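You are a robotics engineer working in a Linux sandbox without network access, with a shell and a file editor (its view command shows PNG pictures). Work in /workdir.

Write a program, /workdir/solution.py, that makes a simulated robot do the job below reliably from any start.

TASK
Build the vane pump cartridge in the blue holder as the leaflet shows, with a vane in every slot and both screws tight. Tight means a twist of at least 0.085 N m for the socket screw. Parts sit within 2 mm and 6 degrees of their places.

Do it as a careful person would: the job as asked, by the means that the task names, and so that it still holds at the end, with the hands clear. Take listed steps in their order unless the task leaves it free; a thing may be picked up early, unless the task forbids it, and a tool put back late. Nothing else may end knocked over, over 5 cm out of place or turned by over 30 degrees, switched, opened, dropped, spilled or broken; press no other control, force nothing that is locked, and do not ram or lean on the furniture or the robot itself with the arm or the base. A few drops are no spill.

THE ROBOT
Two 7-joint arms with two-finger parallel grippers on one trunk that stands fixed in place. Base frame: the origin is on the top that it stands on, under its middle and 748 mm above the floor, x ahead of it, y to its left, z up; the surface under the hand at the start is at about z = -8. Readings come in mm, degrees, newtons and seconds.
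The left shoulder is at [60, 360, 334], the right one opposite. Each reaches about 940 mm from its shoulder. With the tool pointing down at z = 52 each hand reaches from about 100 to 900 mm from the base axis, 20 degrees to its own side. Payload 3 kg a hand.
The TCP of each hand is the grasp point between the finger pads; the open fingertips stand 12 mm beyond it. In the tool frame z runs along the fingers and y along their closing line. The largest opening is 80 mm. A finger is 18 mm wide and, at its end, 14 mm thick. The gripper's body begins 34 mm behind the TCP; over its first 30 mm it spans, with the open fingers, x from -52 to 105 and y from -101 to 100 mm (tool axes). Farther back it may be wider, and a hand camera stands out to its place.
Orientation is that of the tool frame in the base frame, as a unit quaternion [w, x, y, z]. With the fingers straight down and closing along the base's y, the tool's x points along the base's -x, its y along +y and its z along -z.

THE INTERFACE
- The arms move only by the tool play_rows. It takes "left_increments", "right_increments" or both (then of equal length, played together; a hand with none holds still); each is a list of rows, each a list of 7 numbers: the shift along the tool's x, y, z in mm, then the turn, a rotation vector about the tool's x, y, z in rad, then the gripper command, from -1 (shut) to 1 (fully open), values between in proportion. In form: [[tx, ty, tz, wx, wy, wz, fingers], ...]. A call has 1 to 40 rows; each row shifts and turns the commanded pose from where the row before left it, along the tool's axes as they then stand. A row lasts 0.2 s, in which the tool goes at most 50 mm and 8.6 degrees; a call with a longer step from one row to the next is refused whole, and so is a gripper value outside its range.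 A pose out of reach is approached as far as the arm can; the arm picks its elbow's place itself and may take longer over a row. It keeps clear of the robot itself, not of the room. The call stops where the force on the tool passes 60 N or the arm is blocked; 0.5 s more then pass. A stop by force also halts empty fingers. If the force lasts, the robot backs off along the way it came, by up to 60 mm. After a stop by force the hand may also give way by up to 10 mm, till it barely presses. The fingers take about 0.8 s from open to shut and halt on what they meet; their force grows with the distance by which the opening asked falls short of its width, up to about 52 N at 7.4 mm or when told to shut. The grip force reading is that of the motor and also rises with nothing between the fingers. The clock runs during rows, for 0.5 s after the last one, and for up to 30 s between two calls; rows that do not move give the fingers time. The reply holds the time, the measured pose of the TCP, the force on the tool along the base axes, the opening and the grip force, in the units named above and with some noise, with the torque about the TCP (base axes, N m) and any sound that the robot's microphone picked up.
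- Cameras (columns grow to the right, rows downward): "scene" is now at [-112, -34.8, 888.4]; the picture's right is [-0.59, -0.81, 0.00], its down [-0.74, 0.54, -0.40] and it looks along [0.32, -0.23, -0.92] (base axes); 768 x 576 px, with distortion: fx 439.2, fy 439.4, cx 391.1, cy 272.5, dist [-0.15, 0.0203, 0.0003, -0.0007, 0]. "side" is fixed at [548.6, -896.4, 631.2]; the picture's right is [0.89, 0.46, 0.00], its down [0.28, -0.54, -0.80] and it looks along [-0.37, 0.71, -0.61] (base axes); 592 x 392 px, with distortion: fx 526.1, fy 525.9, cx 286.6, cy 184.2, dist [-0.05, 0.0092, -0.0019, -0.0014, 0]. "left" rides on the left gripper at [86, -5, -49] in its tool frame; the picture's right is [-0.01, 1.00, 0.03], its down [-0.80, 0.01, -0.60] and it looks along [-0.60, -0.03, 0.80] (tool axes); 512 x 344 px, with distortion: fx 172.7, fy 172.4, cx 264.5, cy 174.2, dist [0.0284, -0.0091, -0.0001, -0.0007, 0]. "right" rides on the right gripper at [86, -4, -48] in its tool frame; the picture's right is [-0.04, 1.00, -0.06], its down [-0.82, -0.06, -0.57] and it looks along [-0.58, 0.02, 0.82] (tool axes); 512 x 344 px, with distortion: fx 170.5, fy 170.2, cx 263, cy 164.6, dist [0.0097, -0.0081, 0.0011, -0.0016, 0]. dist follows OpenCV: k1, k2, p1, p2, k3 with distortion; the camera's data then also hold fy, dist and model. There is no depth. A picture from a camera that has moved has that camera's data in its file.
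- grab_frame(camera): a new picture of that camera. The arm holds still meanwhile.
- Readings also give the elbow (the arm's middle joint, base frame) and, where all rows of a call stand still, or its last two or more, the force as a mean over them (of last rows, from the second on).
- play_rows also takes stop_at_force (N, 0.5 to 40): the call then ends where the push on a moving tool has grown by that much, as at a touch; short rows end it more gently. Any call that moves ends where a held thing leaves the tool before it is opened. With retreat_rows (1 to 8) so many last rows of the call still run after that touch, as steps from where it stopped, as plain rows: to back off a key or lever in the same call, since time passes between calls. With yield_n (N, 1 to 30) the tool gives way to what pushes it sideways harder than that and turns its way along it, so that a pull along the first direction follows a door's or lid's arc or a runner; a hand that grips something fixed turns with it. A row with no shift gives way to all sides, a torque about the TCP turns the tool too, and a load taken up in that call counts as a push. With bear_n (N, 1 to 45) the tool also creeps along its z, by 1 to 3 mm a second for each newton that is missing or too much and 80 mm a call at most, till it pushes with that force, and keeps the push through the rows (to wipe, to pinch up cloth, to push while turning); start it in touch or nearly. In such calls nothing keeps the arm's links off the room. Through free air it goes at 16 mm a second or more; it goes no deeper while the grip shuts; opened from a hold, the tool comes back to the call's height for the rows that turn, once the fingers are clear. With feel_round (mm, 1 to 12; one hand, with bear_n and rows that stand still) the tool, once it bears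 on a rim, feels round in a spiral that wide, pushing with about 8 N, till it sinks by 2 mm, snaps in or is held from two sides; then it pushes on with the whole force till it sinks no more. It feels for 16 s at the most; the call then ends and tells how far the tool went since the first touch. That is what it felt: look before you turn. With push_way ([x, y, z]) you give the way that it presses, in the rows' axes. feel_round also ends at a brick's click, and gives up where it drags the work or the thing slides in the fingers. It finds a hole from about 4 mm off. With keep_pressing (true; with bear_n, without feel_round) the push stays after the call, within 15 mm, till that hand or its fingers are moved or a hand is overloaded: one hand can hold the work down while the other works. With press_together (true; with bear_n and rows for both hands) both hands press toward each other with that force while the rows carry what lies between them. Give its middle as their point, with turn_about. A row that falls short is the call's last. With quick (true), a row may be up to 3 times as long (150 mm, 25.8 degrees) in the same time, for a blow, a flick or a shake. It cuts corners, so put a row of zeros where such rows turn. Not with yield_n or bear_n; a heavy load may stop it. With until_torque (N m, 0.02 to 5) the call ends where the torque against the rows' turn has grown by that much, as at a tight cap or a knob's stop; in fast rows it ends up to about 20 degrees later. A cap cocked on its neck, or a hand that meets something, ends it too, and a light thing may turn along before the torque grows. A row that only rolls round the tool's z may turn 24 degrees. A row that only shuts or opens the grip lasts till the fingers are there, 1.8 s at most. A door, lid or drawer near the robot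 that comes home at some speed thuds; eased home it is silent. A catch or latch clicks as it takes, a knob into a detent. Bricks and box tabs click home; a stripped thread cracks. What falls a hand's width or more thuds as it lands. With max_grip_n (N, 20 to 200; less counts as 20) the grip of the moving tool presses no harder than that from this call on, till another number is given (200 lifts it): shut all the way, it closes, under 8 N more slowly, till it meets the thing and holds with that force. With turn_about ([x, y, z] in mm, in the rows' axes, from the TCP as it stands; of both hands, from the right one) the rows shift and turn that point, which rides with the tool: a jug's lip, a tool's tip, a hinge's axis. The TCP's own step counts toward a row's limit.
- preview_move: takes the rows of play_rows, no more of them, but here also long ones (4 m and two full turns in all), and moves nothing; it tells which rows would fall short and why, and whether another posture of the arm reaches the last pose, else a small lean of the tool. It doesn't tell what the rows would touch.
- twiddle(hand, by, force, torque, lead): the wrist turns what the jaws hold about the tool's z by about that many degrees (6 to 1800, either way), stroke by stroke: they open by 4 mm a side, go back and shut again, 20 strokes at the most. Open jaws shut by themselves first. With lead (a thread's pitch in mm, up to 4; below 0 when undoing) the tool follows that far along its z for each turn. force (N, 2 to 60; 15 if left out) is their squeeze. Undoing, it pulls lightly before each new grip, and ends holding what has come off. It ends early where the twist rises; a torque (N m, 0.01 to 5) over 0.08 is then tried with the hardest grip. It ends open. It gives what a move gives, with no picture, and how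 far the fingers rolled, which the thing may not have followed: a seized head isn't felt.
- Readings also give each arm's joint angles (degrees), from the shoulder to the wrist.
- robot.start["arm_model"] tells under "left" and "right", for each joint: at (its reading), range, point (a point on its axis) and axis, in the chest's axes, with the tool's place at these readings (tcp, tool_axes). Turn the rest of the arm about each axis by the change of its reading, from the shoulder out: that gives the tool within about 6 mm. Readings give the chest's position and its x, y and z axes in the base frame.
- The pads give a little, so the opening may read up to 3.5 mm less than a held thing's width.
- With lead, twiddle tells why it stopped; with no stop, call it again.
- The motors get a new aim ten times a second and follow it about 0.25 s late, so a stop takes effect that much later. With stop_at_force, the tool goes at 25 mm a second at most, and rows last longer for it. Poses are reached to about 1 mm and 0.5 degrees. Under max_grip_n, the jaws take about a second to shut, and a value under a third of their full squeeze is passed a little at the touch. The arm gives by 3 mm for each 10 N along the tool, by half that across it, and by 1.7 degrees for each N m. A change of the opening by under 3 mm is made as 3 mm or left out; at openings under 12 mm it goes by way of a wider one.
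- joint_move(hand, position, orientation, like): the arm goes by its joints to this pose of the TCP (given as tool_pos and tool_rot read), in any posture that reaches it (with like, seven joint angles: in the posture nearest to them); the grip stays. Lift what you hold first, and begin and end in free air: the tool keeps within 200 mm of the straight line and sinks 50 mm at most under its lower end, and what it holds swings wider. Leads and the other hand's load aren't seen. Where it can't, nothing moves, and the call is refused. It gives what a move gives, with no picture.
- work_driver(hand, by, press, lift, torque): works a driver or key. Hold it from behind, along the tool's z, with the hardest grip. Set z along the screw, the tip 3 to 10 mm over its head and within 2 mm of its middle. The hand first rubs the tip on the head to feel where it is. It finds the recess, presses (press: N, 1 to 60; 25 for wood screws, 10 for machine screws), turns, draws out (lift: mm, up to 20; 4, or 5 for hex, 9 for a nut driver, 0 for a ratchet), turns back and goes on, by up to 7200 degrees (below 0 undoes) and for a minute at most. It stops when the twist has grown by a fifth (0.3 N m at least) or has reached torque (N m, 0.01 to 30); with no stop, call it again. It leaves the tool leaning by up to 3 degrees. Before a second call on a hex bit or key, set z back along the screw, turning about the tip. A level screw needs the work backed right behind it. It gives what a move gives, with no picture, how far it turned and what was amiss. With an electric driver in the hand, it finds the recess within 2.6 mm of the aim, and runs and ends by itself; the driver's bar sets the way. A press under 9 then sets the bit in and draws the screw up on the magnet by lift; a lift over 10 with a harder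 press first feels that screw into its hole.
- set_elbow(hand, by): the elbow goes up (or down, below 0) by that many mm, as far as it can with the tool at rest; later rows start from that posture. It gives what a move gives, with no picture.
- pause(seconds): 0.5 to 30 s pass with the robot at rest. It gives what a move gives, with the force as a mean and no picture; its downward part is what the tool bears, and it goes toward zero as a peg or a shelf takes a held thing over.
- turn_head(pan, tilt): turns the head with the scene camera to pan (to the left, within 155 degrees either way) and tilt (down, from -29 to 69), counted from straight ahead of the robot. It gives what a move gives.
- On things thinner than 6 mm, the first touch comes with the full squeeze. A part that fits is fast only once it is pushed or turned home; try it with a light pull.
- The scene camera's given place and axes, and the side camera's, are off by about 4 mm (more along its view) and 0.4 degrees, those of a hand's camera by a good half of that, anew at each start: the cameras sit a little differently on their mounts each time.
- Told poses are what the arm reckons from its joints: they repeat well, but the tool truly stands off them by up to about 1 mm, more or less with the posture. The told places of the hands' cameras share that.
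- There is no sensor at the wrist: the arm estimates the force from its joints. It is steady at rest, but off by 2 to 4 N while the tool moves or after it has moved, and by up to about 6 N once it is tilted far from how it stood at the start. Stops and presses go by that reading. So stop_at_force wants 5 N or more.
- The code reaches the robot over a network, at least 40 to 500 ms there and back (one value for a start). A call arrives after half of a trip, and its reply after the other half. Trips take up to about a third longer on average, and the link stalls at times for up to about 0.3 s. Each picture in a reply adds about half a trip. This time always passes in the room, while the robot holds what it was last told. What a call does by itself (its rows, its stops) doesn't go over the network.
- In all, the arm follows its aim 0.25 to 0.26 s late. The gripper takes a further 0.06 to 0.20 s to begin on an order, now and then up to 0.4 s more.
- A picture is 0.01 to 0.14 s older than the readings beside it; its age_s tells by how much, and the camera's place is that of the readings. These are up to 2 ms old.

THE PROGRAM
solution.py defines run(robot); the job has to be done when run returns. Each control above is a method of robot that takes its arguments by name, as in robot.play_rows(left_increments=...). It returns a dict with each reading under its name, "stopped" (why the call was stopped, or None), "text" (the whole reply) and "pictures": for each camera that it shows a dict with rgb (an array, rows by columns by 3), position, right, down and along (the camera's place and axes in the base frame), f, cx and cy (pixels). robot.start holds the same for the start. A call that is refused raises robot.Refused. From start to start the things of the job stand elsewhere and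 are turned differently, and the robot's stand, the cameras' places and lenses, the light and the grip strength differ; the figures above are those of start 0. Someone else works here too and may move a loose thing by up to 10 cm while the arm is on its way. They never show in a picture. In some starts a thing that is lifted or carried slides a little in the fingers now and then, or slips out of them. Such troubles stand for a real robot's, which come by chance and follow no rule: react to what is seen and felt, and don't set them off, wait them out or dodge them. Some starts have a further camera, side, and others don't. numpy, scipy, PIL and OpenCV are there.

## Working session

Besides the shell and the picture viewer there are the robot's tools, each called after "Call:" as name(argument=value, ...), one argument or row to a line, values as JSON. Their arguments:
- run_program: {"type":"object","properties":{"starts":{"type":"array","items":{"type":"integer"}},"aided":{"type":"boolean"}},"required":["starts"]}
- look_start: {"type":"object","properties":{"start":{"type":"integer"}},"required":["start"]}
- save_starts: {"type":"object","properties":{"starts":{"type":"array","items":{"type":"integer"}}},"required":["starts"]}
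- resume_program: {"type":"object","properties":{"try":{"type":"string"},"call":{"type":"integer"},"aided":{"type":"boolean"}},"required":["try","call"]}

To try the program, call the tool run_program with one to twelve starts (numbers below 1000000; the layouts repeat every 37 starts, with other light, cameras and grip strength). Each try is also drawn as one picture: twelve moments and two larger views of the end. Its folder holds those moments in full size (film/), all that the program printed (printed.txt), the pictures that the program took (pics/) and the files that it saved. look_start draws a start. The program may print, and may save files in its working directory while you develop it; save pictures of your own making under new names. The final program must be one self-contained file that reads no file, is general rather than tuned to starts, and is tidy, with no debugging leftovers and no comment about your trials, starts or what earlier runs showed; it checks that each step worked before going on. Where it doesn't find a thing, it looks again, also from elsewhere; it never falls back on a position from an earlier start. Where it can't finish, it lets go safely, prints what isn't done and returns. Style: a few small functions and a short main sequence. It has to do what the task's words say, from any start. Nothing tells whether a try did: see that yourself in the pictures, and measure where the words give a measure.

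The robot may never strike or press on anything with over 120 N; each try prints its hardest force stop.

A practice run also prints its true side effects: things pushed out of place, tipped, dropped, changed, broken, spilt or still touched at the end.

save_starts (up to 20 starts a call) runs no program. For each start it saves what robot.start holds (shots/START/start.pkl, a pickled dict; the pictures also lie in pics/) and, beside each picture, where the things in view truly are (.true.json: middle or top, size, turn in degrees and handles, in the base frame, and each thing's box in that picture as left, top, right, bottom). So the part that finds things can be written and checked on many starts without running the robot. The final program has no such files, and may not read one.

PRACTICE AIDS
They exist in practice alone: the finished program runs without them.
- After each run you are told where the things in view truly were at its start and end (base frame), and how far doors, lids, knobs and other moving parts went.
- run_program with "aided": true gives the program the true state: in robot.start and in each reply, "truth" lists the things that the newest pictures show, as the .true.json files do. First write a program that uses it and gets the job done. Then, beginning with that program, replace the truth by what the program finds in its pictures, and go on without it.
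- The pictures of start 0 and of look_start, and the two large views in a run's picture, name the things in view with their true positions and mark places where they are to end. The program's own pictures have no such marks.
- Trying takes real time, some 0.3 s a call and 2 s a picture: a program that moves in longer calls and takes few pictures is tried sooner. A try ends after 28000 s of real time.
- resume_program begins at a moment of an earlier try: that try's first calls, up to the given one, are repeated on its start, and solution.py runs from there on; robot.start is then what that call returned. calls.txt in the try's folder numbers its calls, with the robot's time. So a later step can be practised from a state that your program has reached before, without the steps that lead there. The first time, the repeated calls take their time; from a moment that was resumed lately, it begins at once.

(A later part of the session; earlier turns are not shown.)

```bash
cd /workdir && cat src/e_job.py
```

```text
# ---------------------------------------------------------------- moving parts

# How a part is held. height: the TCP over its foot; turn: the step between the hand's possible turns on it.
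Handling = namedtuple("Handling", "height turn")
HANDLING = {"port plate": Handling(19, 15), "dowel": Handling(42, 15), "rotor": Handling(20, 15),
            "cam ring": Handling(18, 15), "vane": Handling(25, 180), "pressure plate": Handling(15, 15),
            "screw": Handling(48, 15), "key": Handling(76, 180)}
PRESS_FIT = "dowel", "port plate"

# Where a part goes: one of the seats on a parent. Heights over the seat: where it is clear of everything, where it
# meets a rim (any number of these), and where it is let go.
Target = namedtuple("Target", "parent seats heights")
Move = namedtuple("Move", "cost arm flipped grip seat", defaults=[None] * 4)


def turns(seats, step):
    return [seat @ frame(yaw=yaw) for seat in seats for yaw in range(0, 360, step)]


def seat_pose(target, seat):
    return target.parent.pose @ seat if target.parent else seat


def free_seats(bench, thing, target):
    taken = [other.seat for other in bench.things.values()
             if thing.store and other.store and other is not thing and other.parent is target.parent]
    return [seat for seat in target.seats if all(distance(seat, other) > 3 for other in taken)]


def between_pads(shape, grip):
    """The points of a part that lie between the pads, in the hand's frame."""
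    points = carry(inverse(grip), shape)
    return points[(abs(points[:, 0]) < 11) & (points[:, 2] > -15)]


def grip_width(shape, grip):
    return np.ptp(between_pads(shape, grip)[:, 1])


def square_grips(kind):
    """The grips by which a part is put in or, if it has fallen over, handed over."""
    if kind in HANDLING:
        return turns([frame(z=HANDLING[kind].height)], HANDLING[kind].turn)
    return [turn @ FALLS[kind].grip for turn in turns([frame()], 15 if "upturned" in kind else PERIODS[kind])]


def any_grips(thing):
    """The grips that do for putting a part aside: on a round one also leaning, on a lying one anywhere along it."""
    grips = square_grips(thing.kind)
    if not thing.store:
        height = grips[0][2, 3] + (thing.shape[:, 2].max() - SHAPES[thing.kind][:, 2].max()) / 2
        return [turn @ frame(np.clip(pitch / 3.5, -7, 7), 0, height + abs(pitch) / 25, 0, pitch)
                for turn in turns([frame()], 15) if abs(turn[:, 1] @ thing.lean[:, 2]) < 0.2
                for pitch in (-25, -16, -8, 0, 15, 30, 42, 50)]
    if not thing.lying:
        return grips
    grips = []
    for turn in turns([frame()], 30):
        span = carry(inverse(turn), thing.shape)[:, 0]
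        for x in np.linspace(min(span) - 6, max(span) + 6, 9 * any(abs(turn[:, 1] @ thing.lean[:, :2]) > [0.9, 0.75])):
            _, y, z = between_pads(thing.shape, turn @ frame(x)).T
            if np.ptp(y) < 66:
                grips.append(turn @ frame(x, (min(y) + max(y)) / 2, min(z) + 12))
    return grips


def awkwardness(thing, grip):
    """The cost of a grip that leans, lies off the part's middle or closes askew on a lying part."""
    skew = 1 - abs(grip[:, 1] @ thing.lean[:, :2]).max()
    return 4 * (1 - grip[2, 2]) + length(grip[:2, 3] - thing.shape.mean(0)[:2]) / 6 + 15 * skew * thing.lying


def approach(thing, pose, grip):
    """Where the hand stands over a part, and where it grasps it."""
    return [pose @ grip @ frame(z=thing.shape[:, 2].max() + 32 - grip[2, 3]), pose @ grip]


def cheapest(moves):
    return min(moves, key=lambda move: move.cost, default=Move(np.inf))


class Planner:
    """Weighs the ways to pick up a thing and to put it down. A way that is barred costs infinitely much."""

    def __init__(self, bench, thing, *ignored):
        self.bench, self.thing, self.points, self.known = bench, thing, bench.obstacles(thing, *ignored), {}

    def cost(self, move, poses):
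        """The cost of standing at these poses, the lowest last, and of looking at the work from over it."""
        width = round(grip_width(self.thing.shape, move.grip))
        key = move.arm, move.flipped, width, (poses[-1].round(2) + 0.0).tobytes()
            floor = poses[-1][2, 3] - 9.5 if self.thing.lying else -np.inf  # the fingers may touch what it lies on
            room = hand_boxes(width, width + ROOM), self.points[self.points[:, 2] > floor]
            self.known[key] = self.bench.strain(move.arm, move.flipped, poses, *room)
            if self.known[key] < np.inf:
                self.known[key] += min(3, self.bench.strain(move.arm, move.flipped, [poses[0] @ frame(46)], *room))

    def put_down(self, move, target):
        """Completes a move with the free seat that is reached most easily."""
        return cheapest(move._replace(seat=seat, cost=move.cost + self.cost(move, [
            raised(seat_pose(target, seat) @ move.grip, target.heights[end]) for end in (0, -1)]))
            for seat in free_seats(self.bench, self.thing, target))

    def transfer(self, start, target, grips=None):
        picks = [Move(change + awkwardness(self.thing, grip), arm, flipped, grip)
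                 for grip in grips or square_grips(self.thing.kind) for arm, flipped, change in self.bench.postures()]
        picks = [move._replace(cost=move.cost + self.cost(move, approach(self.thing, start, move.grip)))
                 for move in picks]
        best = Move(np.inf)
        for move in sorted(picks, key=lambda move: move.cost):
            if move.cost < best.cost - 0.5:
                best = cheapest([best, self.put_down(move, target)])
        return best


def free_spots(bench, thing):
    """The places on the table that have the most room round them: two near the holder and two near the thing."""
    points = bench.obstacles(thing)
    spots = [frame(x, y, bench.table) for x in range(170, 471, 25) for y in range(-400, 201, 25)]
    rooms = [min(60, *length(points[:, :2] - spot[:2, 3], axis=1) - np.clip(points[:, 2] - bench.table, 0, 70))
             for spot in spots]
    best = {i for near in (bench.things["holder"], thing)
            for i in np.argsort([0.05 * distance(spot, near.pose) - room for spot, room in zip(spots, rooms)])[:2]}
    return Target(None, turns([spots[i] for i in best], 45), (25, 0))


def stopovers(bench, thing, target):
    """The places to put a thing aside from which it is brought to the target most easily."""
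    planner = Planner(bench, thing)
    store = thing.kind in HANDLING and thing.store or free_spots(bench, thing)
    costs = [planner.transfer(seat_pose(store, seat), target).cost for seat in store.seats]
    return store._replace(seats=[seat for seat, cost in zip(store.seats, costs) if cost <= min(costs) + 4])


def fetch(bench, thing, target, grips=None, lift=True):
    """Picks up a thing, if a hand can bring it to the target. It first looks, till plan and picture agree."""
    for _ in range(25):
        move = Planner(bench, thing).transfer(thing.pose, target, grips)
        print('plan', thing.kind, round(float(move.cost), 1), move.cost < np.inf and (move.arm.name, move.flipped, numbers(move.grip)[[0, 1, 3, 4]].round().tolist()))  # DEV
        if move.cost == np.inf:
            return False
        bench.engage(move.arm, move.flipped)
        move.arm.opening = grip_width(thing.shape, move.grip) + ROOM
        with suppress(OutOfReach):
            if thing.lost_at or stands_as_known(bench, thing, move):
                pick(bench, move.arm, thing, move.grip, lift)
                return True
    raise Missing(f"the {thing.kind} cannot be picked up")


def stands_as_known(bench, thing, move):
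    before, root = thing.pose, thing.parent or thing
    view = bench.look_at(move.arm, approach(thing, before, move.grip)[0])
    root.seat = locate(view, root.kind, root.pose)
    if thing.kind == "port plate" != which_plate(view, thing.pose):
        other = bench.things["pressure plate"]
        thing.seat, other.seat = other.seat, thing.seat
    return distance(before, thing.pose) < 6 and abs(numbers(inverse(before) @ thing.pose)[3]) < 6


def pick(bench, arm, thing, grip, lift):
    """Grasps a part. Beside a lying one, the fingertips first go down till they touch."""
    above, grasp = approach(thing, thing.pose, grip)
    near, lowest = above @ frame(z=-14), raised(grasp, -4 * thing.lying)
    bench.travel(arm, above, grasp)
    arm.move(near, near, near)
    arm.settle(near, 1.0)
    try:
        if not arm.touch(lowest, 10):
            arm.settle(lowest, 0.8)
        elif (arm.pose - grasp)[2, 3] > (2.5 if thing.store else 5):
            raise Missing(f"the fingers met something on their way to the {thing.kind}")
        elif thing.lying:
            thing.seat = raised(thing.seat, (arm.pose - grasp)[2, 3])
        arm.grasp(thing, grip_width(thing.shape, grip))
    except Missing:
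        thing.misses.append(thing.pose)
        if thing.lost_at:
            bench.bar(arm, grasp)
        elif len(thing.misses) > 1:
            thing.lose()
        raise
    print(' held', arm.width, numbers(inverse(grip) @ inverse(thing.seat))[:4])  # DEV
    if lift:
        arm.move(raised(above, 4), step=12)


def meetings(bench, giver, grips):
    """Pairs of poses at which both hands can hold a part, the easiest first. The grips are in the giver's frame."""
    points, boxes, pitch = bench.obstacles(giver.load), hand_boxes(0, 80), 40 * grips[0][2, 2] - 45
    gives = [frame(x, y, bench.table + 100 - 1.6 * pitch, 90 * giver.side + turn, pitch)
             for x, y, turn in product(range(270, 431, 40), range(-200, 51, 50), range(-30, 61, 30))]
    pairs = [(give, give @ grip) for give in gives for grip in grips]
    costs = [sum(bench.strain(arm, False, [pose, pose @ frame(z=90)], boxes, points)
                 for arm, pose in zip((giver, bench.other(giver)), pair)) for pair in pairs]
    return [pairs[i] for i in np.argsort(costs) if costs[i] < np.inf]


def hand_over(bench, thing):
    """Rights a part that has fallen over: the other hand takes it from its top, with the fingers crosswise."""
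    giver, taker, fall = thing.parent, bench.other(thing.parent), FALLS[thing.kind]
    part = thing.seat @ fall.stand
    if part[0, 2] < -0.5:
        part = thing.seat @ frame(yaw=180) @ fall.stand
    grips = [part @ grip @ frame(z=1.5) for grip in square_grips(fall.part)]
    for give, get in meetings(bench, giver, sorted(grips, key=lambda grip: abs(grip[1, 1]))[:2])[:12]:
        print(' meet', numbers(give).round(), numbers(get).round())  # DEV
        with suppress(OutOfReach):
            bench.travel(giver, give)
            taker.parked = False
            bench.travel(taker, get @ frame(z=90), get)
            break
    else:
        raise Trouble("the hands find no place to meet")
    get, thing.square = giver.pose @ inverse(give) @ get, False
    width = grip_width(SHAPES[fall.part], square_grips(fall.part)[0])
    taker.opening = width + ROOM
    taker.move(*[get @ frame(z=30)] * 3, step=15)
    taker.settle(get @ frame(z=30), 0.8)
    try:
        if taker.touch(get, 10):
            raise Trouble(f"the {taker.name} hand met something as it reached for the {fall.part}")
        taker.settle(get, 0.5)
        taker.grasp(thing, width)
        thing.kind, thing.seat, thing.square = fall.part, upright(inverse(taker.pose) @ giver.pose @ part), True
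        print(' taken', taker.width, numbers(inverse(taker.pose) @ giver.pose @ part))  # DEV
        thing.seat[1, 3] = 0
        giver.release()
        giver.move(giver.pose @ frame(z=50), step=12)
    finally:
        taker.move(taker.pose @ frame(z=60), step=12)
    bench.put_away(giver)


def lower(arm, home, heights):
    """Lowers the load past each rim, feeling for the way in where it catches. Tells whether it got past them all."""
    def height():
        return (arm.pose - home)[2, 3]

    arm.touch(raised(home, heights[1] + 2))
    for rim, floor in zip(heights[1:-1], [*np.add(heights[2:-1], 4), heights[-1]]):
        arm.settle(raised(home, max(rim + 2, height())), 0.3, -arm.load.seat[2, 3])
        for force, radius in ((8, 3), (14, 5)):
            if arm.touch(raised(home, floor - 2) if radius == 3 else raised(arm.pose, floor - 4 - height()), force) and height() > rim - 1.5:
                arm.press(10, feel_round=radius)
            print(' down', rim, numbers(inverse(home) @ arm.pose)[:4])  # DEV
            if height() < floor + 1.5:
                break
        if height() > max(rim - 3, floor + 1.5):
            return False
    return height() < heights[-1] + 4.5


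def best_seat(bench, thing, target):
    """The seat for a thing that is held, if its hand gets to one."""
    move = Planner(bench, thing).put_down(Move(0, thing.parent, thing.parent.flipped, inverse(thing.seat)), target)
    return move.seat if move.cost < np.inf else None


def take(bench, thing, target):
    """Gets a part upright into a hand that can bring it to the target, if need be by way of a stopover."""
    mid_air = Target(None, turns([frame(300, -100, 300)], 45), (0,))
    for _ in range(6):
        if thing.lost_at:
            find_fallen(bench, thing)
        goal = mid_air if thing.kind in FALLS else target
        if thing.square and (best_seat(bench, thing, goal) is not None if thing.held else fetch(bench, thing, goal)):
            if goal is target:
                return thing.parent
            hand_over(bench, thing)
        else:
            put_aside(bench, thing, stopovers(bench, thing, goal))
    raise Trouble(f"no hand gets a good hold of the {thing.kind}")


def put_aside(bench, thing, target):
    if not thing.held and not fetch(bench, thing, target, any_grips(thing)):
        raise Missing(f"no hand can take the {thing.kind}")
    thing.square = False
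    place(bench, thing, target)


def place(bench, thing, target):
    """Puts a part that is held into its place, and sees that it is there. On the bare table it may tip or roll."""
    arm, grip = thing.parent, inverse(thing.seat)
    bench.engage(arm, arm.flipped)
    seat = best_seat(bench, thing, target)
    if seat is None:
        raise Trouble(f"the {thing.kind} cannot be put down")
    if target.parent:
        aim(bench, bench.look_at(arm, raised(seat_pose(target, seat) @ grip, target.heights[0])), target.parent)
        in_hand(bench, thing)  # DEV
    home = seat_pose(target, seat) @ grip
    over = raised(home, target.heights[0])
    bench.travel(arm, over, raised(home, target.heights[-1]))
    try:
        if not insert(arm, home, target):
            arm.move(over, step=12)
            thing.misfits += 1
            thing.square = thing.misfits % 2 > 0
            raise Trouble(f"the {thing.kind} does not go into its place")
    except Slipped:
        if (arm.pose - home)[2, 3] > target.heights[1] + 3:
            raise
        arm.release()
    thing.parent, thing.seat, thing.square, thing.lost_at = target.parent, seat, True, None
    arm.move(over if target.parent else arm.pose @ frame(z=40), step=20)
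    if not target.parent:
        thing.lose()
    elif not seated(bench, arm, thing):
        thing.lose()
        raise Trouble(f"the {thing.kind} is not in its place")


def insert(arm, home, target):
    """Lowers the load into its seat and lets go. Tells whether it went in; if not, it is still held."""
    thing, seat = arm.load, arm.load.seat
    if not target.parent:
        arm.touch(raised(home, -3))
    elif not lower(arm, home, target.heights):
        return False
    elif (thing.kind, target.parent.kind) == PRESS_FIT and not press_home(arm, home):
        return False
    arm.release()
    if target.parent and target.parent.kind == "rotor":  # a vane has to drop the rest of the way
        with suppress(Missing):
            arm.grasp(thing, grip_width(thing.shape, inverse(seat)))
    return not arm.load


def seated(bench, arm, thing):
    """Checks a round part by sight and a slender one by touch. A vane is out of reach once it has dropped in."""
    if thing.store:
        return thing.parent.kind == "rotor" or feel_top(arm, thing)
    return refresh(bench.look_at(arm, arm.pose), thing) > 0.4


def aim(bench, view, parent):
    """Corrects the pose of what a part goes into, as the camera of the hand at work sees it."""
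    if parent.kind.endswith("block"):
        parent.seat = locate(view, parent.kind, parent.pose)
    else:
        for mark in dict.fromkeys([bench.things["holder"], parent]):
            refresh(view, mark)


def press_home(arm, home):
    for force in (15, 30, 45):
        if (arm.pose - home)[2, 3] > 0.7:
            arm.press(force)
            arm.settle(at_height(home, arm.pose[2, 3]), 0.5)
            print(' press', force, numbers(inverse(home) @ arm.pose)[:4])  # DEV
    return (arm.pose - home)[2, 3] < 8


def feel_top(arm, thing):
    """Feels with the shut fingers whether a part stands in its seat. A dowel that stands proud is pushed on."""
    over, top = arm.pose, at_height(arm.pose, thing.points[:, 2].max() + 12)
    press_fit = (thing.kind, thing.parent.kind) == PRESS_FIT
    arm.set_fingers(0)
    arm.move(raised(top, 18))
    there = arm.touch(raised(top, -6))
    print(' top', (arm.pose - top)[2, 3])  # DEV
    if press_fit and (arm.pose - top)[2, 3] > 0.8:
        arm.press(45)
    proud = (arm.pose - top)[2, 3]
    arm.move(over)
    if press_fit and proud > 3:
        thing.seat = raised(thing.seat, proud)
        raise Trouble("a dowel does not go all the way in")
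    return there and proud > -8


# ---------------------------------------------------------------- the job

def regroup(bench, troubles):
    """Backs off after trouble and, if something was not where it was thought to be, finds out what has moved."""
    for arm in (bench.left, bench.right):
        if not arm.parked and arm.pose[2, 3] < bench.table + 70:
            arm.move(arm.pose @ frame(z=36), step=12)
    misses = sum(isinstance(trouble, Missing) for trouble in troubles)
    searching = any(thing.lost_at for thing in bench.things.values())
    if isinstance(troubles[-1], Missing) and misses > 2 * searching:
        bench.dead_ends.clear()
        survey(bench, [name for name in ON_TABLE[1:] if not bench.things[name].parent and not bench.things[name].lost_at],
               misses > 1 and not searching)


def persist(bench, step, *arguments):
    """Does a step, and after trouble tries again."""
    troubles = []
    while len(troubles) < 10 and all(list(map(str, troubles)).count(str(last)) < 4 for last in troubles[-1:]):
        try:
            if troubles:
                regroup(bench, troubles)
            return step(bench, *arguments)
        except (Trouble, bench.robot.Refused) as trouble:
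            print(f"trouble: {trouble}")
            troubles.append(trouble)
            mark_state(bench, None)  # DEV
    raise Trouble(troubles[-1])


def install(bench, thing, target):
    if thing.parent is not target.parent or all(distance(thing.seat, seat) > 3 for seat in target.seats):
        take(bench, thing, target)
        place(bench, thing, target)
        mark_state(bench, thing)  # DEV


def roomy_place(bench, vanes, target):
    """The nearest place to which the vane block can slide, by its last vane, so that all vanes can be put in."""
    block, handle = vanes[0].parent, vanes[-1]
    planner, body = Planner(bench, handle, block, *vanes), np.array([[[-70, -33, -10, 70, 33, 40]]])
    others = planner.points[planner.points[:, 2] < bench.table + 32]
    least = min(clearance(block.pose, body, others) - 1, 10)
    slides = [(0, 0, 0), *product(range(20, 161, 20), range(0, 360, 20), (0, -25, 25, -50, 50))]
    best = Move(np.inf, seat=block.pose)
    for way, heading, turn in sorted(slides, key=lambda slide: slide[0] + abs(slide[2])):
        poses = [frame(*polar(share * way, heading)) @ handle.pose @ frame(yaw=share * turn) @ inverse(handle.seat)
                 for share in (0.25, 0.5, 0.75, 1)]
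        effort = (way > 0) * 2 + (way + abs(turn)) / 30
        if effort < best.cost - 3 and all(clearance(pose, body, others) > least for pose in poses):
            costs = [planner.transfer(poses[-1] @ vane.seat, target).cost for vane in vanes]
            if max(costs) + effort < best.cost and planner.transfer(handle.pose, slid(handle, poses[-1])).cost < np.inf:
                best = Move(max(costs) + effort, seat=poses[-1])
    print('roomy', numbers(inverse(block.pose) @ best.seat)[:4].round(), round(best.cost))  # DEV
    return best.seat


def slid(vane, goal):
    return Target(Thing("vane block", goal), [vane.seat], (30, 14))


def slide_block(bench, vane, goal):
    """Slides the vane block over the table, by one of its vanes."""
    block, seat = vane.parent, vane.seat
    if distance(block.pose, goal) > 12:
        if not fetch(bench, vane, slid(vane, goal), lift=False):
            raise Missing("no hand can slide the vane block")
        arm = vane.parent
        ends = [arm.pose, at_height(goal @ seat @ inverse(vane.seat), arm.pose[2, 3])]
        arm.move(*arm.path([arm.bearing(pose, arm.flipped) for pose in ends]), stop_at_force=15)
        block.seat = at_height(upright(vane.pose @ inverse(seat)), bench.table)
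        vane.parent, vane.seat = block, seat
        arm.release()
        arm.move(raised(arm.pose, 32), step=12)


def fill_slots(bench):
    """Puts in the vanes. If the arm's base hides some, their block is slid out, and back before the last one."""
    block, slots = bench.things["vane block"], [frame(*polar(14.2, angle), 0, angle) for angle in SLOT_ANGLES]
    target = Target(bench.things["rotor"], turns(slots, 180), (48, 24, 21))
    vanes = [thing for thing in bench.things.values() if thing.parent is block]
    if not vanes: return  # DEV
    handle = min(vanes, key=lambda vane: Planner(bench, vane).transfer(vane.pose, target).cost)
    vanes.sort(key=lambda vane: (vane is handle, -length(vane.pose[:3, 3] - bench.left.shoulder)))
    start, roomy = block.pose, roomy_place(bench, vanes, target)
    persist(bench, slide_block, handle, roomy)
    for vane in vanes:
        if vane is handle and distance(start, roomy) > 12:
            persist(bench, slide_block, handle, start)
        persist(bench, install, vane, target)


def tighten(bench, screw):
    key, plate = bench.things["key"], bench.things["pressure plate"]
    target = Target(screw, turns([frame(z=51)], 15), (26, 13))
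    arm = take(bench, key, target)
    seat = best_seat(bench, key, target)
    aim(bench, bench.look_at(arm, raised(screw.pose @ seat @ inverse(key.seat), 26)), plate)
    in_hand(bench, key)  # DEV
    head = screw.pose @ seat @ inverse(key.seat)
    bench.travel(arm, raised(head, 26))
    mark_state(bench, screw)  # DEV
    arm.touch(raised(head, -3), 6)
    start = at_height(head, arm.pose[2, 3] + 7)
    arm.move(start)
    arm.settle(start, 0.5, 76)
    tight = 0
    for _ in range(10):
        reply = arm.note(bench.robot.work_driver(hand=arm.name, by=7200, press=10, lift=5, torque=0.25))
        print(' driven', numbers(inverse(head) @ arm.pose))  # DEV
        arm.move(upright(arm.pose @ frame(z=-76)) @ frame(z=76))
        tight = tight + 1 if "twist" in str(reply["stopped"]) else 0
        if tight > 1 and reply["turned"] < 30 or "recess" in str(reply["stopped"]):
            break
    arm.move(at_height(arm.pose, head[2, 3] + 26), step=6)
    mark_state(bench, screw)  # DEV
    if tight < 2:
        raise Trouble("a screw is not tight")


def build(bench):
    things = bench.things

    def put(name, parent, seats, *heights):
        persist(bench, install, things[name], Target(things[parent], seats, heights))

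    put("port plate", "holder", [frame(z=12)], 60, 44, 11, 0)
    for name in ("dowel 1", "dowel 2"):
        put(name, "port plate", turns([frame(*hole) for hole in DOWEL_HOLES], 15), 62, 14, 12)
    put("rotor", "holder", turns([frame(z=26)], 90), 48, 30, 0)
    put("cam ring", "port plate", turns([frame(z=14)], 180), 48, 32, 0)
    fill_slots(bench)
    put("pressure plate", "cam ring", turns([frame(z=24)], 180), 24, 8, 0)
    for name in ("screw 2", "screw 1"):
        put(name, "pressure plate", turns([frame(*hole, -33) for hole in SCREW_HOLES], 15), 75, 45, 11)
    for name in ("screw 1", "screw 2"):
        persist(bench, tighten, things[name])
    put("key", "pin block", [frame(PIN_SEATS["key"], 0, 5, 90)], 40, 22, 0)


def run(robot):
    bench = Bench(robot)
    if not restore(bench):  # DEV
        find_everything(bench)
        mark_state(bench, None)  # DEV
    build(bench)
```

```bash
cd /workdir && cat src/b_arm.py src/c_bench.py
```

```text
# ---------------------------------------------------------------- arms

TOOL = frame(pitch=180)  # the tool frame of the interface, in the hand's frame
WRIST = frame(z=207)
ROOM = 12  # how much wider than a part the fingers open


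class Arm:
    """One arm with its hand and camera. With the wrist flipped, it reaches in close to its own base."""

    def __init__(self, robot, name):
        self.robot, self.name = robot, name
        self.side = 1 if name == "right" else -1
        self.shoulder = np.add(robot.start["arm_model"][name]["point"][1], robot.start["chest position"])
        self.ready = frame(380, -300, 400) if name == "right" else frame(250, 90, 400)
        self.opening, self.flipped, self.parked = 80.0, False, False
        self.load, self.hold = None, 0.0
        self.correction = np.eye(4)
        self.note(robot.start)
        self.mount = inverse(self.pose) @ View(robot.start["pictures"][name]).camera

    def note(self, reply):
        """Takes the readings from a reply, and sees that the load is still held."""
        self.pose = frame(*reply[self.name + "_tool_pos"])
        self.pose[:3, :3] = Rotation.from_quat(np.roll(reply[self.name + "_tool_rot"], -1)).as_matrix() @ TOOL[:3, :3]
        self.width, self.joints = reply[self.name + "_width"], reply[self.name + "_joint angles"]
        if self.load and (self.width < 0.5 * self.hold or "left the tool" in str(reply.get("stopped"))):
            thing, self.load = self.load, None
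            thing.lose()
            raise Slipped(f"the {thing.kind} slipped out of the fingers")
        return reply

    def rows(self, path, step, turn):
        rows, here = [], self.pose
        for goal in path:
            change = inverse(here @ TOOL) @ goal @ TOOL
            shift, twist = change[:3, 3], Rotation.from_matrix(change[:3, :3]).as_rotvec()
            count = int(max(length(shift) / step, np.degrees(length(twist)) / turn)) + 1
            rows += [[*Rotation.from_rotvec(-twist * i / count).apply(shift / count), *(twist / count),
                      min(self.opening / 40 - 1, 1)] for i in range(count)]
            here = goal
        return np.array(rows).tolist()

    def reaches(self, path):
        rows = self.rows(path[::-1 - len(path) // 36][::-1], 1000, 90)
        return "every row is in reach" in self.robot.preview_move(**{self.name + "_increments": rows})["text"]

    def move(self, *path, step=35.0, **options):
        """Goes through the poses. Tells whether it got through without a stop."""
        rows = self.rows(path, step, 8.4)
        for first in range(0, len(rows), 40):
            reply = self.note(self.robot.play_rows(**{self.name + "_increments": rows[first:first + 40]}, **options))
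            if reply["stopped"]:
                return False
        return True

    def touch(self, pose, force=8):
        """Goes slowly toward a pose. Tells whether it met something."""
        return not self.move(pose, step=4, stop_at_force=force)

    def press(self, force, **options):
        self.move(*[self.pose] * 6, bear_n=force, **options)

    def settle(self, pose, within, below=0.0):
        """Nudges the hand till the point so far below its TCP stands right. The joints stick, so it takes tries."""
        for _ in range(6):
            miss = carry(pose - self.pose, [0, 0, -below])
            if length(miss[:2]) < within and abs(miss[2]) < max(within, 0.8):
                return
            self.move(frame(*0.8 * miss) @ self.pose)
            within *= 1.15

    def set_fingers(self, opening):
        self.opening = opening
        self.move(*[self.pose] * 3)

    def grasp(self, thing, width):
        self.set_fingers(0)
        if not (1 < self.width < width + 5 if thing.lost_at else max(1, width - 2.3) < self.width < width + 1.1):
            found = self.width
            self.set_fingers(max(found, width) + ROOM)
            raise Missing(f"the fingers closed to {found} mm on the {thing.kind}")
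        seat = inverse(self.pose) @ thing.pose
        seat[1, 3] = 0
        self.load, self.hold = thing, self.width
        thing.parent, thing.seat, thing.lost_at, thing.misses = self, seat, None, []

    def release(self):
        self.load = None
        self.set_fingers(self.hold + ROOM - 1)

    def look(self):
        view = View(self.robot.grab_frame(camera=self.name)["pictures"][self.name])
        view.hand, view.width = view.camera @ inverse(self.mount), self.width
        view.camera = view.camera @ self.correction
        return view

    def bearing(self, pose, flipped):
        """A pose as seen from the shoulder: azimuth, radius, height, the hand's roll, pitch and lean."""
        x, y, z, yaw, pitch, lean = numbers(frame(*-self.shoulder[:2]) @ pose)
        azimuth, middle = np.degrees(np.arctan2(y, x)), 180 if flipped else 55
        return np.array([azimuth, np.hypot(x, y), z, wrap(self.side * (yaw - azimuth) - middle), pitch, lean])

    def at(self, azimuth, radius, z, roll, pitch=0.0, lean=0.0):
        yaw = azimuth + self.side * (roll + (180 if self.flipped else 55))
        return frame(*(self.shoulder[:2] + polar(radius, azimuth)), z, yaw, pitch, lean)

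    def slack(self, pose, flipped):
        """How far a pose lies within the arm's reach, in mm or degrees."""
        azimuth, radius, z, roll = self.bearing(pose @ WRIST, flipped)[:4]
        span = np.hypot(radius + (60 if flipped else -80), z - self.shoulder[2])
        headroom = 572 - z - 0.86 * radius if flipped else np.inf
        return min(span - 200, 712 - span, 135 - abs(roll), 150 - abs(azimuth), headroom)

    def path(self, corners):
        """The poses of a path that goes round the shoulder from bearing to bearing."""
        path = []
        for a, b in zip(corners, corners[1:]):
            azimuth, radius, z, roll, pitch, lean = b - a
            way = length([np.radians(azimuth) * max(a[1], b[1]), radius, z])
            count = int(np.ceil(max(way / 33, length([azimuth + self.side * roll, pitch, lean]) / 7.8) - 0.02))
            path += [self.at(*(a + (b - a) * (i + 1) / count)) for i in range(count)]
        return path

    def take_posture(self, pose, like):
        orientation = np.roll(Rotation.from_matrix((pose @ TOOL)[:3, :3]).as_quat(), 1)
        self.note(self.robot.joint_move(hand=self.name, position=pose[:3, 3].tolist(),
                                        orientation=orientation.tolist(), like=like))

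    def flip_poses(self):
        return [self.at(-100, *rest) for rest in
                ([(210, 130, -110), (240, 110, -90), (230, 150, -90), (200, 110, -70), (220, 130, -50)] if self.flipped
                 else [(340, 200, 35), (330, 150, 35), (400, 200, 35), (360, 150, 0), (360, 220, 70)])]

    def flip(self):
        """Flips the wrist over, beside the robot. The hand has to be empty and to stand at a flip pose."""
        self.flipped = not self.flipped
        for pose in self.flip_poses():
            with suppress(self.robot.Refused):
                return self.take_posture(pose, [-112, 0, 0, 158, -145, -20, 55] if self.flipped
                                         else [-100, -20, 0, 165, 0, 40, -90])
        self.flipped = not self.flipped
        raise Trouble("the wrist does not flip")

    def twisted(self):
        """Whether the elbow has swung far out, as it does over many moves."""
        return abs(self.joints[2]) > 35 or abs(self.joints[0] - self.bearing(self.pose, False)[0] * self.side) > 60

    def unwind(self):
        """Brings the elbow back up. The hand has to stand at its ready pose."""
        with suppress(self.robot.Refused):
            self.take_posture(self.ready, [10, -45, 0, 146, 0, 77, 10] if self.side > 0
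                              else [55, -42, 0, 146, 0, 76, 55])

    def park(self):
        """Lifts the hand out of the way of the other arm and of the scene camera."""
        over = [at_height(self.ready, 620)] if self.side < 0 else []
        self.move(at_height(self.pose, max(400, self.pose[2, 3])), *over, frame(330, -330 * self.side, 620), step=48)
        self.parked = True

    def unpark(self):
        self.move(at_height(self.ready, 620), self.ready, step=48)
        self.parked = False


# ---------------------------------------------------------------- the bench

def patch(width, depth, z, spacing=10):
    """Points all over a level oblong."""
    return np.array([(x, y, z) for x in np.linspace(-width / 2, width / 2, int(width / spacing) + 2)
                     for y in np.linspace(-depth / 2, depth / 2, int(depth / spacing) + 2)])


def drum(radius, *heights):
    return np.array([(x, y, z) for z in heights for x, y in circle(radius)[::2 if radius < 40 else 4]])


SHAPES = {name: np.vstack(parts) for name, parts in {
    "holder": [patch(124, 96, 12), drum(38, 17), drum(32, 17), drum(5.5, 28, 42, 56), drum(3, 23) + [0, 29.4, 0],
               *[drum(6, 17) + [x, y, 0] for x, y in oblong(104, 76)[:4]]],
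    "vane block": [patch(140, 66, 14)], "pin block": [patch(186, 50, 27)],
    "port plate": [drum(30, 0, 14), drum(20, 14)], "pressure plate": [drum(30, 0, 12), drum(12, 26)],
    "cam ring": [drum(30, 0, 24), drum(22, 24)], "rotor": [drum(18.5, 0, 24), drum(9, 24)],
    "vane": [patch(10, 3, z) for z in np.linspace(0, 23.5, 6)], "dowel": [drum(2.5, *np.linspace(0, 46, 10))],
    "screw": [drum(2.2, *range(0, 45, 5)), drum(5, 45, 51)],
    "key": [drum(2.5, *range(0, 66, 5)), *[patch(72, 17, z) for z in (67, 75, 84)]],
}.items()}

# The ways in which a part may come to lie after a fall. stand: the part's own frame in the frame of the fallen one.
# grip: where it is held so that the other hand can take it from its top.
Fall = namedtuple("Fall", "part stand grip")
FALLS = {"flat vane": Fall("vane", frame(-11.75, 0, 1.5, 90, 0, 90), frame(-10, 0, 12)),
         "vane on edge": Fall("vane", frame(-11.75, 0, 5, 0, 90), frame(-10, 0, 12)),
         "lying dowel": Fall("dowel", frame(-23, 0, 2.5, 90, 0, 90), frame(-10, 0, 12)),
         "lying screw": Fall("screw", frame(-25.5, 0, 3, 90, 0, 87.5), frame(-8, 0, 12)),
         "lying key": Fall("key", frame(-42, 0, 2.5, 90, 0, 86), frame(2, 0, 12)),
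         "upturned port plate": Fall("port plate", frame(z=14, roll=180), frame(z=19)),
         "upturned cam ring": Fall("cam ring", frame(z=24, roll=180), frame(z=22)),
         "upturned pressure plate": Fall("pressure plate", frame(z=26, roll=180), frame(z=28))}
SHAPES |= {kind: carry(fall.stand, SHAPES[fall.part]) for kind, fall in FALLS.items()}

MAST = np.vstack([drum(55, 20, 55), patch(190, 70, 95) - [25, 0, 0], patch(190, 70, 110) - [25, 0, 0],
                  *[patch(44, 44, z, 30) - [0.23 * (z - 105), 0, 0] for z in range(110, 500, 25)]])
HAND = np.vstack([patch(18, 60, 0), *[patch(106, 200, z, 30) for z in (40, 90, 140)]])
ARM_BASE = np.vstack([patch(250, 205, 0, 30) - [22, 0, 0], drum(99, *range(20, 300, 40)), drum(125, 330)])


class Thing:
    """Something on the bench. Its seat is its pose on its parent (a thing or an arm), or on the table.

    A part too slender to stand by itself has a store: the seats of the block that it comes in. A part that is not
    square lies or is held askew, and has to be put aside before it can be put in. A pose is always level; the lean
    tells how a part truly lies in it.
    """

    def __init__(self, kind, seat, store=None):
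        self.kind, self.seat, self.store, self.parent = kind, seat, store, store and store.parent
        self.square, self.lean, self.lost_at, self.misses, self.misfits = True, frame(), None, [], 0

    def lose(self):
        """Notes that the part has to be searched for round its last pose."""
        self.seat, self.parent = upright(self.pose), None
        self.lost_at = tuple(self.seat[:2, 3])

    @property
    def held(self):
        return isinstance(self.parent, Arm)

    @property
    def pose(self):
        return self.parent.pose @ self.seat if self.parent else self.seat

    @property
    def lying(self):
        return bool(self.store) and self.kind in FALLS

    @property
    def shape(self):
        return carry(self.lean, SHAPES[self.kind])

    @property
    def points(self):
        return carry(self.pose, self.shape)


def hand_boxes(opening, other_opening, load=None):
    """Boxes round one half of a hand that moves between two openings, and round its load: lowest, highest x, y, z."""
    near, far = sorted((opening / 2, other_opening / 2))
    boxes = [[-9, near, -12, 9, far + 14, 10], [-11, near, 10, 11, far + 25, 34], [-32, -1, 34, 32, 104, 135],
             [30, -1, 42, 53, 18, 88], [-120, -1, 42, -30, 22, 105], [-48, -1, 135, 48, 48, 265]]
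    if load:
        points = carry(load.seat, load.shape)
        boxes.append([*points.min(0), *points.max(0)])
    return np.array(boxes)[:, None]


def clearance(pose, boxes, points):
    """The least gap between the hand and the points."""
    local = carry(inverse(pose), points)
    local[:, 1] = abs(local[:, 1])
    local = local[(local[:, 1] < 135) & (abs(local[:, 0] + 33) < 117) & (local[:, 2] > boxes[..., 2].min() - 30)]
    return np.maximum(boxes[..., :3] - local, local - boxes[..., 3:]).max(-1).min(initial=30)


class Bench:
    """The robot and what it knows of the things before it."""

    def __init__(self, robot):
        self.robot = robot
        self.left, self.right = Arm(robot, "left"), Arm(robot, "right")
        self.bases = [ARM_BASE + arm.shoulder * [1, 1, 0] for arm in (self.left, self.right)]
        self.things, self.dead_ends = {}, []
        self.leaflet_foot, self.leaflet = None, np.zeros((0, 3))
        self.table, self.scene_error = -5.0, np.zeros(3)

    def other(self, arm):
        return self.left if arm is self.right else self.right

    def obstacles(self, *without):
        things = [thing.points for thing in self.things.values() if thing not in without and not thing.lost_at]
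        return np.vstack([self.leaflet, MAST, *self.bases, *things])

    def bar(self, arm, pose):
        self.dead_ends.append(((arm, arm.flipped), pose))

    def barred(self, arm, flipped, pose):
        """Whether the arm has failed to get to this very pose, or thrice to get its wrist there."""
        ends = [end for posture, end in self.dead_ends if posture == (arm, flipped)
                and distance(pose @ WRIST, end @ WRIST) < 25]
        return len(ends) > 2 or any(length((pose - end)[:3, :3]) < 0.5 for end in ends)

    def strain(self, arm, flipped, poses, boxes, points):
        """How near the limits of reach and the obstacles these poses lie; infinite if beyond."""
        slack = min(arm.slack(pose, flipped) for pose in poses)
        if slack < -12 or any(self.barred(arm, flipped, pose) for pose in poses):
            return np.inf
        gap = min(clearance(pose, boxes, points) for pose in poses)
        return 6 * np.exp(-slack / 20) + 6 * np.exp(-gap / 4) if gap > 0 else np.inf

    def routes(self, arm, goal):
        """Paths to the goal that keep off the obstacles: over them if it can be, else with random detours."""
        points = np.vstack([self.obstacles(arm.load), carry(self.other(arm).pose, HAND)])
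        boxes = hand_boxes(arm.width, arm.width if arm.load else arm.opening, arm.load)

        def gap(pose):
            return min(clearance(pose, boxes, points), arm.slack(pose, arm.flipped) + 25)

        ends = np.array([arm.bearing(pose, arm.flipped) for pose in (arm.pose, goal)])
        first, last, chance = gap(arm.pose), gap(goal), np.random.default_rng(0)
        for trial in range(500):
            corners = ends[[0, 0, 1, 1]]
            corners[1:3, 2] = ends[:, 2].max() + 20 * (trial % 8)
            if trial >= 8:
                corners[1:3] = (corners[1:3] + ends) / 2 + chance.normal(size=(2, 6)) * [10, 60, 40, 25, 0, 0]
                corners[:, 2] = np.maximum(corners[:, 2], ends[:, 2].min())
            path = arm.path(corners) + [goal]
            steps = np.arange(len(path))
            wanted = np.minimum(np.minimum(first + steps, last + steps[::-1] - 1) - 2, 18 - trial / 35)
            if all(gap(pose) > least for pose, least in zip(path, wanted)):
                yield path

    def route(self, arm, goal, *beyond):
        """A path to the goal from which the arm can go on through further poses. Else it notes a dead end."""
        for path in islice(self.routes(arm, goal), 12):
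            if arm.reaches([*path, *beyond]):
                return path
        self.bar(arm, [goal, *beyond][-1])
        raise OutOfReach(f"the {arm.name} hand finds no way to {goal[:3, 3].round()}")

    def travel(self, arm, goal, *beyond):
        """Goes round the obstacles to a pose in free air."""
        if not arm.move(*self.route(arm, goal, *beyond)) or distance(goal, arm.pose) > 15:
            raise Missing(f"the {arm.name} hand was stopped on its way to {goal[:3, 3].round()}")
        shoulder, twist = np.sin(np.radians(arm.joints[1:3]))
        if abs(shoulder * twist) > 0.25 and not arm.flipped:
            arm.note(self.robot.set_elbow(hand=arm.name, by=200))
        arm.settle(goal, 4)

    def set_wrist(self, arm, flipped):
        if arm.flipped != flipped:
            self.travel(arm, arm.flip_poses()[0])
            arm.flip()

    def put_away(self, arm):
        if not arm.parked:
            self.set_wrist(arm, False)
            self.travel(arm, arm.ready)
            if arm.twisted():
                arm.unwind()
            arm.park()

    def engage(self, arm, flipped):
        """Makes this arm, in this posture, the one at work."""
        self.put_away(self.other(arm))
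        if arm.parked:
            arm.unpark()
        self.set_wrist(arm, flipped)

    def postures(self):
        """Each arm and posture, with the cost of changing to it."""
        return [(arm, flipped, 0.8 * arm.parked + 0.8 * (arm.flipped != flipped) + 6 * flipped)
                for arm, flipped in ((self.left, False), (self.right, False), (self.right, True))]

    def look_at(self, arm, above):
        """Takes a picture from near a pose, with the camera as nearly over the TCP's place as there is room."""
        boxes = hand_boxes(arm.width, arm.width if arm.load else arm.opening, arm.load)
        points = self.obstacles(arm.load)
        ahead = upright(above)[:3, 0]
        shift = min((0, 12, 24, 35, 46),
                    key=lambda x: self.strain(arm, arm.flipped, [frame(*x * ahead) @ above], boxes, points) - x / 12)
        self.travel(arm, frame(*shift * ahead) @ above)
        return arm.look()
```

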